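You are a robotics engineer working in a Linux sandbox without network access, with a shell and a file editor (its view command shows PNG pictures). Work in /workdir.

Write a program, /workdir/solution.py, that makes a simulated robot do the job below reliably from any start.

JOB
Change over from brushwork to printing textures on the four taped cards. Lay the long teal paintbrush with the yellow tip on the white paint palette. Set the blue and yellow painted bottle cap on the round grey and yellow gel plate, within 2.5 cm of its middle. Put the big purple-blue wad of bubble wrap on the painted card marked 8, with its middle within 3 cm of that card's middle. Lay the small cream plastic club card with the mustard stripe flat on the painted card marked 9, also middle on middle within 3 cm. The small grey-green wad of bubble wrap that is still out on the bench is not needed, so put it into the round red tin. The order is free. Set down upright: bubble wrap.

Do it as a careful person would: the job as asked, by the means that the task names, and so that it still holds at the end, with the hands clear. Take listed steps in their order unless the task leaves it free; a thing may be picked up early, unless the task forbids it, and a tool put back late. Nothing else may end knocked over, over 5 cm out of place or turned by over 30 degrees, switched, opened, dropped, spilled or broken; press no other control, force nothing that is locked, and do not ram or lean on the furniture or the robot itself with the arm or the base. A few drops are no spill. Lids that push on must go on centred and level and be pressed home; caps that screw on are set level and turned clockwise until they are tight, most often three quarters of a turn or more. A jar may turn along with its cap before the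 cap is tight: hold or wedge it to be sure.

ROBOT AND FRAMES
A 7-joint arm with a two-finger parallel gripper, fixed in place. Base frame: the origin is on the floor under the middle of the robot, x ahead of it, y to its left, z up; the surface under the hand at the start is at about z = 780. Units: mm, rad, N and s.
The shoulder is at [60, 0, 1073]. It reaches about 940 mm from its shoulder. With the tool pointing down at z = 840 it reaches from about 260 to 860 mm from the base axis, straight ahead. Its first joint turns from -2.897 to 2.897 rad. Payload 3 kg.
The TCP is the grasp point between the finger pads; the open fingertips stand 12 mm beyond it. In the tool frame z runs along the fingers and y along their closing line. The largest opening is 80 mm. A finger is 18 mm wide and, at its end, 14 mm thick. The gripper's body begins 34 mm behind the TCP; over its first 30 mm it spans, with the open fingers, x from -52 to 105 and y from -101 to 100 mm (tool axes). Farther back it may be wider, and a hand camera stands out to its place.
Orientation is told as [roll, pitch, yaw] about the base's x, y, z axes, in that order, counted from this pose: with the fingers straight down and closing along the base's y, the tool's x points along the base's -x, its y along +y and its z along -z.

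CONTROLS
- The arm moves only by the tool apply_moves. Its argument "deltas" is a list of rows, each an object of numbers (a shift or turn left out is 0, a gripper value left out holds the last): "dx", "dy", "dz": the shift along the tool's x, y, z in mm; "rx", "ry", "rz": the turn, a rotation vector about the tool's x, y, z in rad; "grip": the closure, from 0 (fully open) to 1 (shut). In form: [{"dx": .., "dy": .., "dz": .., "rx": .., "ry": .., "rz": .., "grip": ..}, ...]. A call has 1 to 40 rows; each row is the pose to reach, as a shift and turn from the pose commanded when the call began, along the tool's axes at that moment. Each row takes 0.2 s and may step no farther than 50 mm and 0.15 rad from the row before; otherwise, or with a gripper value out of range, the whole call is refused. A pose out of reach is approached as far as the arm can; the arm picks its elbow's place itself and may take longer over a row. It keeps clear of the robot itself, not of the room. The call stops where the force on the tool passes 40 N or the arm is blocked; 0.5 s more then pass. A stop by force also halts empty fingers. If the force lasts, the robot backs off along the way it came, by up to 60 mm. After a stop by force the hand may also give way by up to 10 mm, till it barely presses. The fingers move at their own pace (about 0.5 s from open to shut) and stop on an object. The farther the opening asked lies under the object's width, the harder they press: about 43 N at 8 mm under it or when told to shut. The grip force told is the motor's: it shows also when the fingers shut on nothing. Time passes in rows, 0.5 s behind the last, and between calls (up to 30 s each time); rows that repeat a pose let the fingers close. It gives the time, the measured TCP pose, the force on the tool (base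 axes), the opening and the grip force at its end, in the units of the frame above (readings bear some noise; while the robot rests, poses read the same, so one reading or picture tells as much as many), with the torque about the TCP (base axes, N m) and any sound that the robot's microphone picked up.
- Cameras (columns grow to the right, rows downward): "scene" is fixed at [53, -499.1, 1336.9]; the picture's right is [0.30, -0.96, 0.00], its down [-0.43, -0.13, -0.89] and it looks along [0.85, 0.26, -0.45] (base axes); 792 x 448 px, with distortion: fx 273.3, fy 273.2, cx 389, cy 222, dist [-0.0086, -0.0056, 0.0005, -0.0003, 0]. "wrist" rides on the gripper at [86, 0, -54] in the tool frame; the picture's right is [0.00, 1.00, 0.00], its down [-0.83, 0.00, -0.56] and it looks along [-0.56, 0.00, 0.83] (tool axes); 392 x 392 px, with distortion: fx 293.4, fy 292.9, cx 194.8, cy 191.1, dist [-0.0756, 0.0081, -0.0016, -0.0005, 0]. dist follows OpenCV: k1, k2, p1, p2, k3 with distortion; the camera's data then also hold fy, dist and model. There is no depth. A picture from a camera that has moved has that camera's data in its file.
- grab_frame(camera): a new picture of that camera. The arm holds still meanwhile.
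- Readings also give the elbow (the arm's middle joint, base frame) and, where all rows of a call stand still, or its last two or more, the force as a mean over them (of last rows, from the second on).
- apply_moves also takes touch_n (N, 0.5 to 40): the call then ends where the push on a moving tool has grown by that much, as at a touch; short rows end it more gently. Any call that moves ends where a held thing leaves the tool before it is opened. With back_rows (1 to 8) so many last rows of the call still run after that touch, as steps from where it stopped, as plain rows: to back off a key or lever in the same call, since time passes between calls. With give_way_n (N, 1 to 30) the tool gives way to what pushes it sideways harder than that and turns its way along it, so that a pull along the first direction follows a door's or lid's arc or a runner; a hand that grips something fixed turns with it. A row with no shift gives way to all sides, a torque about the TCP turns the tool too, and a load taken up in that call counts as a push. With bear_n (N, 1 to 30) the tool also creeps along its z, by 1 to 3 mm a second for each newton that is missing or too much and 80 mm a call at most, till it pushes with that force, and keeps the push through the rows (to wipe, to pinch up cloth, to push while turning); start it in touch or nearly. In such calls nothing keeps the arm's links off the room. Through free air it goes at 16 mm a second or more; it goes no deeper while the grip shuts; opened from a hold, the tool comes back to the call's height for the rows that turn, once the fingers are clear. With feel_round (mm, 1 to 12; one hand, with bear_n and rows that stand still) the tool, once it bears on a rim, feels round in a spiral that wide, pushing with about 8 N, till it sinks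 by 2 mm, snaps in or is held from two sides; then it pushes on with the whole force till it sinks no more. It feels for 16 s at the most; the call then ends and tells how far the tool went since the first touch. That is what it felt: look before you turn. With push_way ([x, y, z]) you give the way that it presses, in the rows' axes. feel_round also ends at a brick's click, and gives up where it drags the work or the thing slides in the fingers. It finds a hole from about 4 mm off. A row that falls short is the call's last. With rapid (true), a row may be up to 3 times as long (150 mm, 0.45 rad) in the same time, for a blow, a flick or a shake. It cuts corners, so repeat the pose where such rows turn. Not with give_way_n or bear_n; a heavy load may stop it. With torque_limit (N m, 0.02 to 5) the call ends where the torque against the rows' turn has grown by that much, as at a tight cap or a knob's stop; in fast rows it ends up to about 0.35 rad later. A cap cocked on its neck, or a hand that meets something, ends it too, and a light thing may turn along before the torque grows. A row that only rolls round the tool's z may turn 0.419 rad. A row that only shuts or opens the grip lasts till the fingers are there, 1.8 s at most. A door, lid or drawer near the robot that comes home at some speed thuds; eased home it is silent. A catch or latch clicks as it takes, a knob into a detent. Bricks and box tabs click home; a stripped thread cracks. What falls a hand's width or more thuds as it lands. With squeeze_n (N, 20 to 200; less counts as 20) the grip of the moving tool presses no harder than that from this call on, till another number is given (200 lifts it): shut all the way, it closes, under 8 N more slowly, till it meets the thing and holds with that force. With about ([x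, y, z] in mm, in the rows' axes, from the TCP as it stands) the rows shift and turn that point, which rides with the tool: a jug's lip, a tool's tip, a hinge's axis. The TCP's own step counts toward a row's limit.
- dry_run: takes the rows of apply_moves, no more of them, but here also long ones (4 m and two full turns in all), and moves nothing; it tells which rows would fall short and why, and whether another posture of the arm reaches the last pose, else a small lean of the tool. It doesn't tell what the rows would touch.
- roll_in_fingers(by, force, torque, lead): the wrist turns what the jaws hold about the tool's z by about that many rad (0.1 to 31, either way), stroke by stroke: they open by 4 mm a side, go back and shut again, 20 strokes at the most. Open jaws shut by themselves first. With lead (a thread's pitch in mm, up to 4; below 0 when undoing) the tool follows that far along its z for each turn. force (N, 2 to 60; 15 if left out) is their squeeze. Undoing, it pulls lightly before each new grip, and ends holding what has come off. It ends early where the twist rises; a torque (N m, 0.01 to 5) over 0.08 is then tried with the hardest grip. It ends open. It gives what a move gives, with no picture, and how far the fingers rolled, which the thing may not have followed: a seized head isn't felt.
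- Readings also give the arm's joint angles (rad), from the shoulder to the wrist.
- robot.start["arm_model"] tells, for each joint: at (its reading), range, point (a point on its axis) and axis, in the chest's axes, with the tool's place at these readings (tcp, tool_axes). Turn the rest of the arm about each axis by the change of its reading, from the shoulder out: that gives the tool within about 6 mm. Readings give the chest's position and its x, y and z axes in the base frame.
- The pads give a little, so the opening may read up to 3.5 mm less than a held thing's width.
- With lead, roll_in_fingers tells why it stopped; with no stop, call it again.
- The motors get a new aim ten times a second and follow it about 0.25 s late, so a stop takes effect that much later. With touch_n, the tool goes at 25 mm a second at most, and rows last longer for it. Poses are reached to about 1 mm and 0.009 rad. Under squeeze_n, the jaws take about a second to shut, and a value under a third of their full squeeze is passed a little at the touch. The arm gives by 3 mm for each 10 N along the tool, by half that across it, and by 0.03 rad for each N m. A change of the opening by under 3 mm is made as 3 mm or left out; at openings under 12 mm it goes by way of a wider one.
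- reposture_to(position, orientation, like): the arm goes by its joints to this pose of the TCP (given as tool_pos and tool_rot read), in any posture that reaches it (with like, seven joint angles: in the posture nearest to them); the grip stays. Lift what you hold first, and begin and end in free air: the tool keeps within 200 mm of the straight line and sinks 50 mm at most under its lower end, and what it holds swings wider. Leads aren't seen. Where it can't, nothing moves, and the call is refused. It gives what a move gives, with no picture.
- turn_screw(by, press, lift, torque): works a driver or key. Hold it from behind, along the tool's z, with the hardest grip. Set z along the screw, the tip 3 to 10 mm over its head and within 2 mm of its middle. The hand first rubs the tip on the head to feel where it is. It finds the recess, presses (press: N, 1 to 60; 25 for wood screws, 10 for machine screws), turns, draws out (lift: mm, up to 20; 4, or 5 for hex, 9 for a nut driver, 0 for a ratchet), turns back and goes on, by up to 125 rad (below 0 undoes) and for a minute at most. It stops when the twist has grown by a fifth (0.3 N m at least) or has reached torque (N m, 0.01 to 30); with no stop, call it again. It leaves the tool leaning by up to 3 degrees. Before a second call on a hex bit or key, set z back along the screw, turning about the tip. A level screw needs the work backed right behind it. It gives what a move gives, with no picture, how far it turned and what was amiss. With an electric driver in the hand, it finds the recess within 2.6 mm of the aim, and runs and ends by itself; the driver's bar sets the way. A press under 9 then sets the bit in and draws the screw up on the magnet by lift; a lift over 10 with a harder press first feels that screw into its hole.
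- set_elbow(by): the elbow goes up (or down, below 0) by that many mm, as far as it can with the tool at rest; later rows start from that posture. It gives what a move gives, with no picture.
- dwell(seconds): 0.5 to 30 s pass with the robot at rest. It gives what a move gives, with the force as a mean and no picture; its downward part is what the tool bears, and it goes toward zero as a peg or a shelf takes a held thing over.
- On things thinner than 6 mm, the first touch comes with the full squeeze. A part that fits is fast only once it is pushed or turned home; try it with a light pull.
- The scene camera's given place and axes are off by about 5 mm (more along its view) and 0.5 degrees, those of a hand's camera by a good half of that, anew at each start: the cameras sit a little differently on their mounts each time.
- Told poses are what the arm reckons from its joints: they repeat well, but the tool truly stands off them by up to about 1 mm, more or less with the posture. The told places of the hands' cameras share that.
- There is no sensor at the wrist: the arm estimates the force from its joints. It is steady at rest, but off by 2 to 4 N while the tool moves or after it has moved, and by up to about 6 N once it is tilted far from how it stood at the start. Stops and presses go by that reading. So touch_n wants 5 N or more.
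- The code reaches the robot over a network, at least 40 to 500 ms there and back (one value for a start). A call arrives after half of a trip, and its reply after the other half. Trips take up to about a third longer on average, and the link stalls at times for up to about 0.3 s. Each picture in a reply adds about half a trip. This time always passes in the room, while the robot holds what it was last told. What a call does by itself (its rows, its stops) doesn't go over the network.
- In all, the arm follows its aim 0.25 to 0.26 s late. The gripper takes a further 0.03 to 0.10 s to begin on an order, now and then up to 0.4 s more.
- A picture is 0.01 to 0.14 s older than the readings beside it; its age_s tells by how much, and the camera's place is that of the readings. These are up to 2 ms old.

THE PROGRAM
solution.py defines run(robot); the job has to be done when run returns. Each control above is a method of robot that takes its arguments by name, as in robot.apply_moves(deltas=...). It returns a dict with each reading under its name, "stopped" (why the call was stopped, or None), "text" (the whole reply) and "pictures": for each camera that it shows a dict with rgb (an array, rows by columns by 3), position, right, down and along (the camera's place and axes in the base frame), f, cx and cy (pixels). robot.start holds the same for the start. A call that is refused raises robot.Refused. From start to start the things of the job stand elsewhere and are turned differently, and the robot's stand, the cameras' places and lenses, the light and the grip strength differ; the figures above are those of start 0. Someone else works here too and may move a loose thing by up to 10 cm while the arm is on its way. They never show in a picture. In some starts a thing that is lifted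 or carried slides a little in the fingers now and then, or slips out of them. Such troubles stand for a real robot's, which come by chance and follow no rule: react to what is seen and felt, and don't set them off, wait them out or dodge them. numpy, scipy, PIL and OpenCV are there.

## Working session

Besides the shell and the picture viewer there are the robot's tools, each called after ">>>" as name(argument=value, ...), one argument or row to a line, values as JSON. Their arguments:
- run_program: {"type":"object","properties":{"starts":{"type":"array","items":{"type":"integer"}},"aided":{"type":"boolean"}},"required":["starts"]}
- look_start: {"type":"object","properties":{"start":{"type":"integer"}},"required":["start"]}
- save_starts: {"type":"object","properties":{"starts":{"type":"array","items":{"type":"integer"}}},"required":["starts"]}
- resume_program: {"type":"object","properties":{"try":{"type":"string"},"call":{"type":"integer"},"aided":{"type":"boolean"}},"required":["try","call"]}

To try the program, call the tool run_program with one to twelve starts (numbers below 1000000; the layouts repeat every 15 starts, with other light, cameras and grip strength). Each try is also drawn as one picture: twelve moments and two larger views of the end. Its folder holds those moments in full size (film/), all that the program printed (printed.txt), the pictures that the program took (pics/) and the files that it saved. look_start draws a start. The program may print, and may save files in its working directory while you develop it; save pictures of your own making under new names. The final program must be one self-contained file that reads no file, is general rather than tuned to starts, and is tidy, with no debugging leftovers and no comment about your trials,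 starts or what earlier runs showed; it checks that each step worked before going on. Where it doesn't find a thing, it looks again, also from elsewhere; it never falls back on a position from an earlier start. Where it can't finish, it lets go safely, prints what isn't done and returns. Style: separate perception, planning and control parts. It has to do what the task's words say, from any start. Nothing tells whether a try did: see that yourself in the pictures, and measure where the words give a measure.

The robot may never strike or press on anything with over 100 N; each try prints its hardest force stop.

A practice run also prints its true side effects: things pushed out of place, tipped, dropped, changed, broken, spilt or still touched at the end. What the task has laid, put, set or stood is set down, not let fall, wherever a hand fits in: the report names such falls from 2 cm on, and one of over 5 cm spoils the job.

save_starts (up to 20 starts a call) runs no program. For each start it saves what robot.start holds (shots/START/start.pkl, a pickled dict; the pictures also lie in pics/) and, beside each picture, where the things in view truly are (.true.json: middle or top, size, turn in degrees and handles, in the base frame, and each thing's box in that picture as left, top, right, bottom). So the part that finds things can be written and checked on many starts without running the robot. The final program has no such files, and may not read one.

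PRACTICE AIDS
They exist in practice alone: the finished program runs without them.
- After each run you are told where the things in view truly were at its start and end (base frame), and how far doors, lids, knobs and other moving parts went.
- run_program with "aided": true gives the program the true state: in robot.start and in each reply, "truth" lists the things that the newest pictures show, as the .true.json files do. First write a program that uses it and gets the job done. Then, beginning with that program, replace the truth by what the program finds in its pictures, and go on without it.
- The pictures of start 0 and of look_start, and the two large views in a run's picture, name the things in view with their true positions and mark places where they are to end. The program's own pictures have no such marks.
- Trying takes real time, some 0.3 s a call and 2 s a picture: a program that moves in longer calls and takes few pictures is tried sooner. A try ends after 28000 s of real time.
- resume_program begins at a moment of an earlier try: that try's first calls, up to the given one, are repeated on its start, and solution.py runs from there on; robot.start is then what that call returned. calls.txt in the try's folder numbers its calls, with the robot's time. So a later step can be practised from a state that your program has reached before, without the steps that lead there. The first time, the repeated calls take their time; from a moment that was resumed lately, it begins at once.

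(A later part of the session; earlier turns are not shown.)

View /workdir/view/m.png

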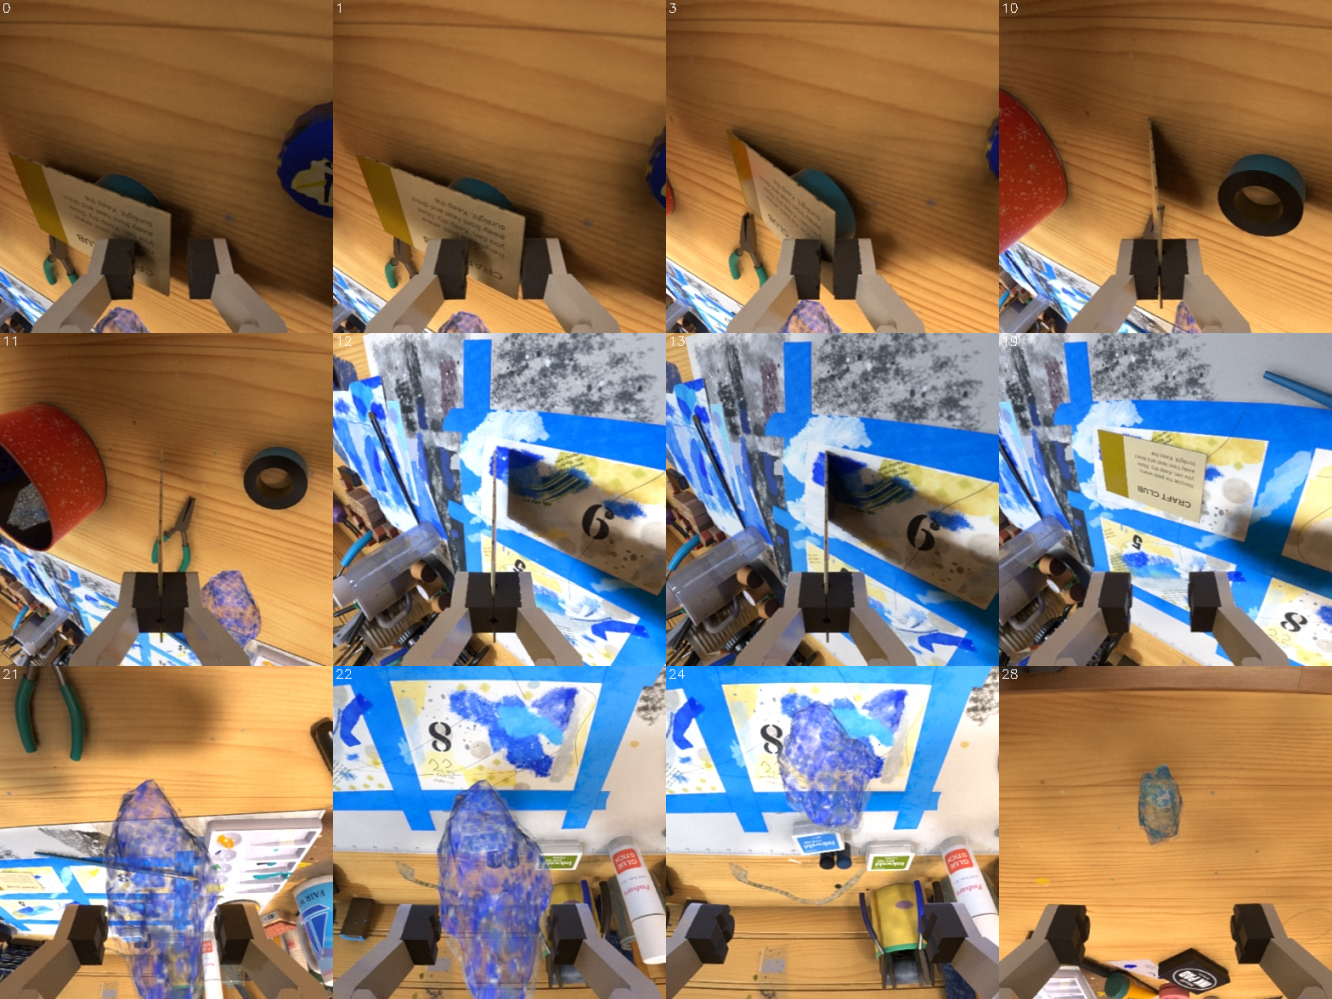

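```bash
cd /workdir; ls; ls dev src runs; cat src/a_head.py
```

```text
dev
pics
runs
shots
solution.py
src
start0
view
dev:
e1.py
e2.py
e3.py
e4.py
e5.py
e6.py
kin.py
lib.py
lib0.py
lib1.py
mont.py
t1.py
t2.py
t3.py
t4.py
t5.py
t6.py
tab.py

runs:
002_start0
003_start9
004_start9
005_start9
006_start3
006_start5
007_start3
007_start5
007_start7
008_start0
009_start12

src:
a_head.py
import itertools
from dataclasses import dataclass, field

import cv2
import numpy as np
from scipy import ndimage, optimize
from scipy.spatial.transform import Rotation

UP = np.array([0.0, 0.0, 1.0])
TOOL_DOWN = np.diag([-1.0, 1.0, -1.0])
STRETCHED_ELBOW=0.5

def unit(vectors):
    return vectors / np.linalg.norm(vectors, axis=-1, keepdims=True)


def wrapped(angle):
    return (angle + np.pi) % (2 * np.pi) - np.pi


class Grid:
    """A level raster over the bench: rows run along the base's x, columns along its y."""

    def __init__(self, low, high, step):
        self.low, self.step = np.array(low[:2], float), step
        self.shape = tuple(int(n) + 1 for n in np.round((np.array(high[:2]) - self.low) / step))

    @classmethod
    def around(cls, middle, reach, step):
        return cls(np.array(middle[:2]) - reach, np.array(middle[:2]) + reach, step)

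    def places(self):
        return self.low + self.step * np.moveaxis(np.indices(self.shape), 0, -1)

    def points(self, z):
        return np.dstack([self.places(), np.broadcast_to(z, self.shape)])

    def place(self, cell):
        return self.low + self.step * np.asarray(cell, float)

    def cell(self, place):
        return (np.asarray(place)[..., :2] - self.low) / self.step


class View:
    """One picture with the place of its camera."""

    def __init__(self, picture, opening=80.0):
        self.rgb = np.asarray(picture["rgb"], np.float32)
        self.told_place = np.array(picture["position"], float)
        axes = np.column_stack([picture["right"], picture["down"], picture["along"]])
        self.told_axes = Rotation.from_matrix(axes).as_matrix()
        self.focal = np.array([picture["f"], picture.get("fy", picture["f"])])
        self.centre = np.array([picture["cx"], picture["cy"]])
        self.lens = np.array(picture.get("dist", np.zeros(5)), float)
        self.place, self.axes = self.told_place, self.told_axes
        self.clear = self.without_fingers(opening)

    def correct(self, mount):
        """Applies the mount's error: a shift and a turn in the camera's own axes."""
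        self.place = self.told_place + self.told_axes @ mount[:3]
        self.axes = self.told_axes @ Rotation.from_rotvec(mount[3:]).as_matrix()
        return self

    def without_fingers(self, opening):
        """The mask of the pixels that the fingers leave clear."""
        clear = np.ones(self.rgb.shape[:2], np.uint8)
        for side in (-1, 1):
            corners = np.array([[x, side * (opening / 2 + y), z] for x in (-14, 14)
                                for y, z in ((-3, 15), (18, 15), (-3, -34), (34, -34))])
            pixels = self.pixels((corners - CAMERA_PLACE) @ CAMERA_AXES)
            cv2.fillConvexPoly(clear, cv2.convexHull(pixels.astype(np.int32)), 0)
        return clear

    def pixels(self, local):
        depth = np.maximum(local[..., 2], 1.0)
        x, y = np.clip(local[..., 0] / depth, -1.5, 1.5), np.clip(local[..., 1] / depth, -1.5, 1.5)
        k1, k2, p1, p2, k3 = (float(k) for k in self.lens)
        r2 = x * x + y * y
        gain = 1 + r2 * (k1 + r2 * (k2 + r2 * k3))
        bent = np.stack([x * gain + 2 * p1 * x * y + p2 * (r2 + 2 * x * x),
                         y * gain + 2 * p2 * x * y + p1 * (r2 + 2 * y * y)], -1)
        return bent * self.focal + self.centre

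    def project(self, points):
        return self.pixels((points - self.place) @ self.axes)

    def local_rays(self, pixels):
        matrix = np.array([[self.focal[0], 0, self.centre[0]], [0, self.focal[1], self.centre[1]], [0, 0, 1]])
        flat = cv2.undistortPoints(np.asarray(pixels, float).reshape(-1, 1, 2), matrix, self.lens)[:, 0]
        return unit(np.column_stack([flat, np.ones(len(flat))]))

    def on_level(self, pixels, z):
        """Where the rays through the pixels meet the level z."""
        rays = self.local_rays(pixels) @ self.axes.T
        return self.place + rays * (z - self.place[2]) / rays[:, 2:]

    def sample(self, points, image=None):
        """The picture (or a map made from it) at a raster of points, and which of them are seen."""
        pixels = self.project(points).astype(np.float32)
        image = self.rgb if image is None else image
        values = cv2.remap(image, pixels, None, cv2.INTER_LINEAR, borderMode=cv2.BORDER_REPLICATE)
        return values, cv2.remap(self.clear, pixels, None, cv2.INTER_NEAREST) > 0

CAMERA_PLACE = np.array([86.0, 0.0, -54.0])
CAMERA_AXES = np.array([[0.0, -0.827, -0.562], [1.0, 0.0, 0.0], [0.0, -0.562, 0.827]])


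def matched_rays(views):
    """Features seen in two pictures: the pictures' numbers and the rays in their cameras' axes."""
    sift, matcher = cv2.SIFT_create(900, contrastThreshold=0.015, enable_precise_upscale=True), cv2.BFMatcher()
    found = []
    for view in views:
        grey = cv2.cvtColor(view.rgb.astype(np.uint8), cv2.COLOR_RGB2GRAY)
        spots, looks = sift.detectAndCompute(grey, view.clear)
        found.append((view.local_rays([spot.pt for spot in spots]), looks) if len(spots) > 1 else None)
    matches = []
    for i, j in itertools.combinations(range(len(views)), 2):
        if found[i] and found[j] and 50 < np.linalg.norm(views[i].place - views[j].place) < 400:
            for best, second in matcher.knnMatch(found[i][1], found[j][1], k=2):
                if best.distance < 0.7 * second.distance:
                    matches.append([i, j, *found[i][0][best.queryIdx], *found[j][0][best.trainIdx]])
    matches = np.array(matches).reshape(-1, 8)
    return matches[:, 0].astype(int), matches[:, 1].astype(int), matches[:, 2:5], matches[:, 5:]


def calibrate(views):
    """The error of the hand camera's mount, and the bench's height, from overlapping pictures."""
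    first, second, rays_1, rays_2 = matched_rays(views)

    def meet(mount):
        places = np.array([view.correct(mount).place for view in views])
        axes = np.array([view.axes for view in views])
        a, b = np.einsum("nij,nj->ni", axes[first], rays_1), np.einsum("nij,nj->ni", axes[second], rays_2)
        base, normal = places[second] - places[first], np.cross(a, b)
        size = np.linalg.norm(normal, axis=1) + 1e-6
        depth = np.sum(np.cross(base, b) * normal, 1) / size ** 2
        return np.sum(base * normal, 1) / size, places[first] + a * depth[:, None]

    def misfit(mount):
        return np.concatenate([meet(mount)[0][good], mount / [3, 3, 3, 0.006, 0.006, 0.006]])

    mount = np.zeros(6)
    for limit in (12.0, 2.0):
        gaps, points = meet(mount)
        good = (np.abs(gaps) < limit) & (np.abs(points[:, 2] - 780 - 60) < 100)
        mount = optimize.least_squares(misfit, mount, loss="soft_l1", f_scale=0.5, x_scale=[1, 1, 1, .003, .003, .003]).x
    gaps, points = meet(mount)
    return mount, gaps[good], points[good]
```

```bash
cd /workdir; cat dev/lib0.py dev/lib1.py dev/kin.py; cat dev/e6.py
```

```text
import numpy as np, cv2, pickle
from scipy.spatial.transform import Rotation as Rot
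R0=np.diag([-1.,1.,-1.])
def Rz(a): return Rot.from_euler('z',a).as_matrix()
def Ry(a): return Rot.from_euler('y',a).as_matrix()
def Rx(a): return Rot.from_euler('x',a).as_matrix()
D=np.radians
CAM=np.array([86.,0,-54])
class Arm:
    def __init__(s,robot):
        s.r=robot; s.last=robot.start; s.truth={}; s.upd(robot.start); s.shots=[]
    def upd(s,o):
        if 'tool_pos' in o: s.last=o
        for t in o.get('truth',[]) or []: s.truth[t['name']]=t
        return o
    @property
    def p(s): return np.array(s.last['tool_pos'],float)
    @property
    def R(s): return Rot.from_euler('xyz',s.last['tool_rot']).as_matrix()@R0
    def go(s,p,R=None,step=45,ang=0.14,grip=None,hold=0,**kw):
        p=np.array(p,float)
        R=s.R if R is None else R
        while True:
            d=s.R.T@(p-s.p); rv=Rot.from_matrix(s.R.T@R).as_rotvec()
            n=max(1,int(np.ceil(max(np.linalg.norm(d)/step,np.linalg.norm(rv)/ang))))
            rows=[]
            for i in range(1,min(n,40-hold)+1):
                a=d*i/n;b=rv*i/n
                row=dict(dx=a[0],dy=a[1],dz=a[2],rx=b[0],ry=b[1],rz=b[2])
                if grip is not None: row['grip']=grip
                rows.append({k:float(v) for k,v in row.items()})
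            rows+= [rows[-1]]*hold
            o=s.upd(s.r.apply_moves(deltas=rows,**kw))
            if o['stopped'] or n<=40-hold: return o
    def grip(s,w,n=1,**kw):
        return s.upd(s.r.apply_moves(deltas=[{'grip':float(1-w/80)}]*n,**kw))
    def snap(s,cam='wrist',tag=''):
        o=s.upd(s.r.grab_frame(camera=cam)); pic=o['pictures'][cam]
        s.shots.append(dict(pic=pic,tag=tag,cam=cam,p=s.p,R=s.R,w=s.last['width'],truth=dict(s.truth)))
        return pic
    def show(s,tag=''):
        o=s.last
        print(tag,o['tool_pos'],o['tool_rot'],'F',o['wrist_force'],'w',o['width'],o['finger_force'],'q',o['joint angles'],o['stopped'])
    def pos(s,n):
        t=s.truth[n]; return np.array(t.get('centre',t.get('top')))
    def cam_at(s,c,R): return s.go(np.array(c)-R@CAM,R)
    def save(s,name): pickle.dump(s.shots,open(name,'wb'))
DOWNCAM=Ry(D(34.2))@R0
Z=np.array([0,0,1.])
def lean(n,th,side):
    z=-n*np.sin(th)-Z*np.cos(th); l=n*np.cos(th)-Z*np.sin(th); y=side*l
    return np.column_stack([np.cross(y,z),y,z]),l,z
def path(a,poses,**kw):
    rows=[]
    for q in poses:
        d=a.R.T@(q[0]-a.p); b=Rot.from_matrix(a.R.T@q[1]).as_rotvec()
        row=dict(dx=d[0],dy=d[1],dz=d[2],rx=b[0],ry=b[1],rz=b[2])
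        if len(q)>2: row['grip']=1-q[2]/80
        rows.append({k:float(v) for k,v in row.items()})
    return a.upd(a.r.apply_moves(deltas=rows,**kw))
def tr(a,*names):
    for n in names:
        t=a.truth.get(n,{}); print('    ',n,t.get('centre'),t.get('yaw'),t.get('tilt'),t.get('foot_top_z'))
from scipy.spatial.transform import Rotation
STRETCHED_ELBOW=0.5
def unit(v): return v/np.linalg.norm(v,axis=-1,keepdims=True)
def wrapped(a): return (a+np.pi)%(2*np.pi)-np.pi
def hand(yaw,pitch=0,roll=0): return Rz(yaw)@Ry(pitch)@Rx(roll)@R0
def swing(a,kin,p,R):
    q,room=kin.inverse(np.array([p],float),R[None])
    print('swing',np.round(p),q.round(2),room)
    o=a.upd(a.r.reposture_to(position=[float(v) for v in p],orientation=[float(v) for v in Rot.from_matrix(R@R0.T).as_euler('xyz')],like=[float(v) for v in q[0]]))
    a.show('  ->')
    return o
_log=None
def print(*x):
    global _log
    if _log is None: _log=open('log.txt','w')
    _log.write(' '.join(str(v) for v in x)+'\n'); _log.flush()
def view(a,kin,target,dist,yaws=range(-180,180,20),pitches=(34.2,24,14,0)):
    c=[(D(y),D(p)) for y in yaws for p in pitches]
    Rs=np.array([hand(*k) for k in c]); look=Rs@np.array([-0.56,0,0.83])
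    ps=np.array(target)-dist*look-Rs@CAM
    q,room=kin.inverse(ps,Rs)
    cost=np.abs(q-a.last['joint angles']).max(1)*0.1+np.array([0.6-k[1] for k in c])+10*(room<0.15)
    i=cost.argmin(); swing(a,kin,ps[i],Rs[i]); return a.snap()
class Kinematics:
    """Forward and inverse kinematics from the arm model that the robot reports."""

    def __init__(self, start):
        model = start["arm_model"]
        chest, axes = np.array(start["chest position"]), np.array(start["chest axes"]).T
        self.zero = np.array(model["at"])
        self.low, self.high = np.array(model["range"]).T
        self.points = chest + np.array(model["point"]) @ axes.T
        self.axes = unit(np.array(model["axis"]) @ axes.T)
        self.tcp = chest + axes @ np.array(model["tcp"])
        self.tool = Rotation.from_matrix(axes @ np.array(model["tool_axes"]).T).as_matrix()
        self.shoulder = self.points[1]

    def forward(self, joints):
        """Tool places and turns, and the joints' points and axes, for rows of joint angles."""
        turn = np.tile(np.eye(3), (len(joints), 1, 1))
        shift = np.zeros((len(joints), 3))
        points, axes = [], []
        for point, axis, angle in zip(self.points, self.axes, (joints - self.zero).T):
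            points.append(turn @ point + shift)
            axes.append(turn @ axis)
            turn = turn @ Rotation.from_rotvec(np.outer(angle, axis)).as_matrix()
            shift = points[-1] - turn @ point
        return turn @ self.tcp + shift, turn @ self.tool, np.stack(points, 1), np.stack(axes, 1)

    def natural(self, places, turns):
        """Elbow-up postures that face the given poses."""
        bearing = np.arctan2(places[:, 1] - self.shoulder[1], places[:, 0] - self.shoulder[0])
        roll = bearing - np.arctan2(-turns[:, 0, 1], turns[:, 1, 1])
        middle = (self.low[6] + self.high[6]) / 2
        joints = np.tile([0.0, 0.3, 0.0, 2.0, 0.0, 1.0, 0.0], (len(places), 1))
        joints[:, 0], joints[:, 6] = bearing, middle + wrapped(roll - middle)
        return joints

    def inverse(self, places, turns, seeds=None):
        """Joint angles for many poses, and the room (rad) they leave; the room is -1 out of reach."""
        joints = self.natural(places, turns) if seeds is None else seeds.copy()
        for step in range(60):
            at, facing, points, axes = self.forward(joints)
            twist = Rotation.from_matrix(turns @ facing.transpose(0, 2, 1)).as_rotvec()
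            error = np.hstack([(places - at) / 400, twist])
            jacobian = np.concatenate([np.cross(axes, at[:, None] - points) / 400, axes], 2)
            solver = jacobian @ np.linalg.inv(jacobian.transpose(0, 2, 1) @ jacobian + 2e-4 * np.eye(6))
            wish = (np.maximum(self.low + 0.35 - joints, 0) - np.maximum(joints - self.high + 0.35, 0))
            wish[:, 2] -= 0.15 * joints[:, 2]
            wish *= 0.5 * (step < 45)
            error_left = error - np.einsum("nji,nj->ni", jacobian, wish)
            change = wish + np.einsum("nji,ni->nj", solver, error_left)
            change *= np.minimum(1, 0.3 / (np.abs(change).max(1, keepdims=True) + 1e-9))
            joints = np.clip(joints + change, self.low, self.high)
            joints[:, 3] = np.maximum(joints[:, 3], STRETCHED_ELBOW)
        room = np.minimum(joints - self.low, self.high - joints).min(1)
        room = np.minimum(room, joints[:, 3] - STRETCHED_ELBOW)
        return joints, np.where(np.abs(error).max(1) < 0.002, room, -1.0)
def run(robot):
    a=Arm(robot); kin=Kinematics(robot.start)
    c8=a.pos('number 8 card'); c9=a.pos('number 9 card'); tin=a.pos('red scrap tin')
    def over(p,R,z=1000):
        a.go([a.p[0],a.p[1],max(a.p[2],z)]); swing(a,kin,[p[0],p[1],z],R)
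    card=a.pos('plastic club card'); N=('plastic club card','washi tape roll')
    n=np.array([0,1.,0]); th=D(28); w=22
    R,l,z=lean(n,th,1); print(R)
    E=np.array([card[0],card[1],796])+43*n
    P=E+9*z-12*z-w/2*l
    over(P+8*n,R); a.go(P+8*n+[0,0,15],R,grip=1-w/80); a.show()
    a.go(P+8*n-[0,0,8],R,step=1,touch_n=5); a.show('touch'); a.snap(); tr(a,*N); print(P)
    P[2]=a.p[2]+1.5
    a.go(P+8*n,R); a.show(); a.go(P-1*n,R,step=3); a.show(); a.snap(); tr(a,*N)
    a.grip(0,2,squeeze_n=20); a.show('shut'); a.snap(); tr(a,*N)
    P=a.p
    for hs in ((3,6,10,14),(18,22,26,30),(34,38,42,46),(50,54,58,61)):
        path(a,[(P+[0,0,h]-n*(86-np.sqrt(86**2-(h+16)**2)-1.5)+l*7*min(h/30,1),R) for h in hs]); a.show(); a.snap(); tr(a,*N)
    a.go(a.p-[0,0,3]); a.show(); a.snap(); tr(a,*N)
    a.grip(12); a.show('open'); a.snap(); tr(a,*N)
    a.go(a.p+10*z,step=3); a.show('adv'); a.snap(); tr(a,*N)
    a.grip(0); a.show('shut'); a.snap(); tr(a,*N)
    a.go(a.p+[0,0,60],step=15); a.show(); a.snap(); tr(a,*N)
    depth=43+12-(a.pos(N[0])-a.p)@z; print('depth',depth)
    n=np.array([0,1.,0]); F=c9-43*n
    def pose(al,th,w,d):
        R,l,z=lean(n,th,1); E=F+86*(n*np.cos(al)+Z*np.sin(al)); return E+(d-12)*z-w/2*l,R
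    P,R=pose(D(50),D(40),0,depth)
    over(P,R); a.go(P+[0,0,10],R); a.snap(); tr(a,*N); a.go(P-[0,0,1],R,step=2); a.show(); a.snap(); tr(a,N[0])
    a.grip(24); a.show('open'); a.snap(); tr(a,N[0])
    for als in ((42,38,34),(30,26,22),(19,16,13)):
        path(a,[pose(D(al),D(30+(al-13)/3),24,np.interp(al,[13,42],[10,depth])) for al in als]); a.show(); a.snap(); tr(a,N[0])
    a.go(a.p+20*n,step=4); a.show(); a.snap(); tr(a,N[0])
    a.go(a.p+[0,0,60],step=15); a.snap(); tr(a,N[0])
    for N,zg,ws,pit,goal in (('blue bubble wrap wad',840,range(72,43,-4),-16,c8),('green bubble wrap wad',836,range(44,19,-4),0,tin+[-22,8,-35])):
        p=a.pos(N); R=hand(0,D(pit)); over(p,R); a.grip(80); a.go([p[0],p[1],900],R); a.go([p[0],p[1],zg],R,step=8,touch_n=6); a.show('down')
        for w in ws: a.grip(w,2); a.show('grip')
        a.snap(); tr(a,N); a.go(a.p+[0,0,80],step=15); a.show(); a.snap(); tr(a,N)
        R=hand(0,D(pit)); over(goal,R); a.go([goal[0],goal[1],920],R); a.snap(); tr(a,N)
        if pit:
            a.go([goal[0],goal[1],zg+goal[2]-780-8],R,step=3,touch_n=5); a.show('touch'); a.snap(); tr(a,N); a.grip(80); a.go(a.p+[0,0,80],step=15); a.snap(); tr(a,N)
        else:
            over(p,R); a.go([p[0],p[1],zg-1],R,step=10); a.grip(60); a.go(a.p+[0,0,80],step=15); a.snap(); tr(a,N)
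    a.save('shots.pkl')
```

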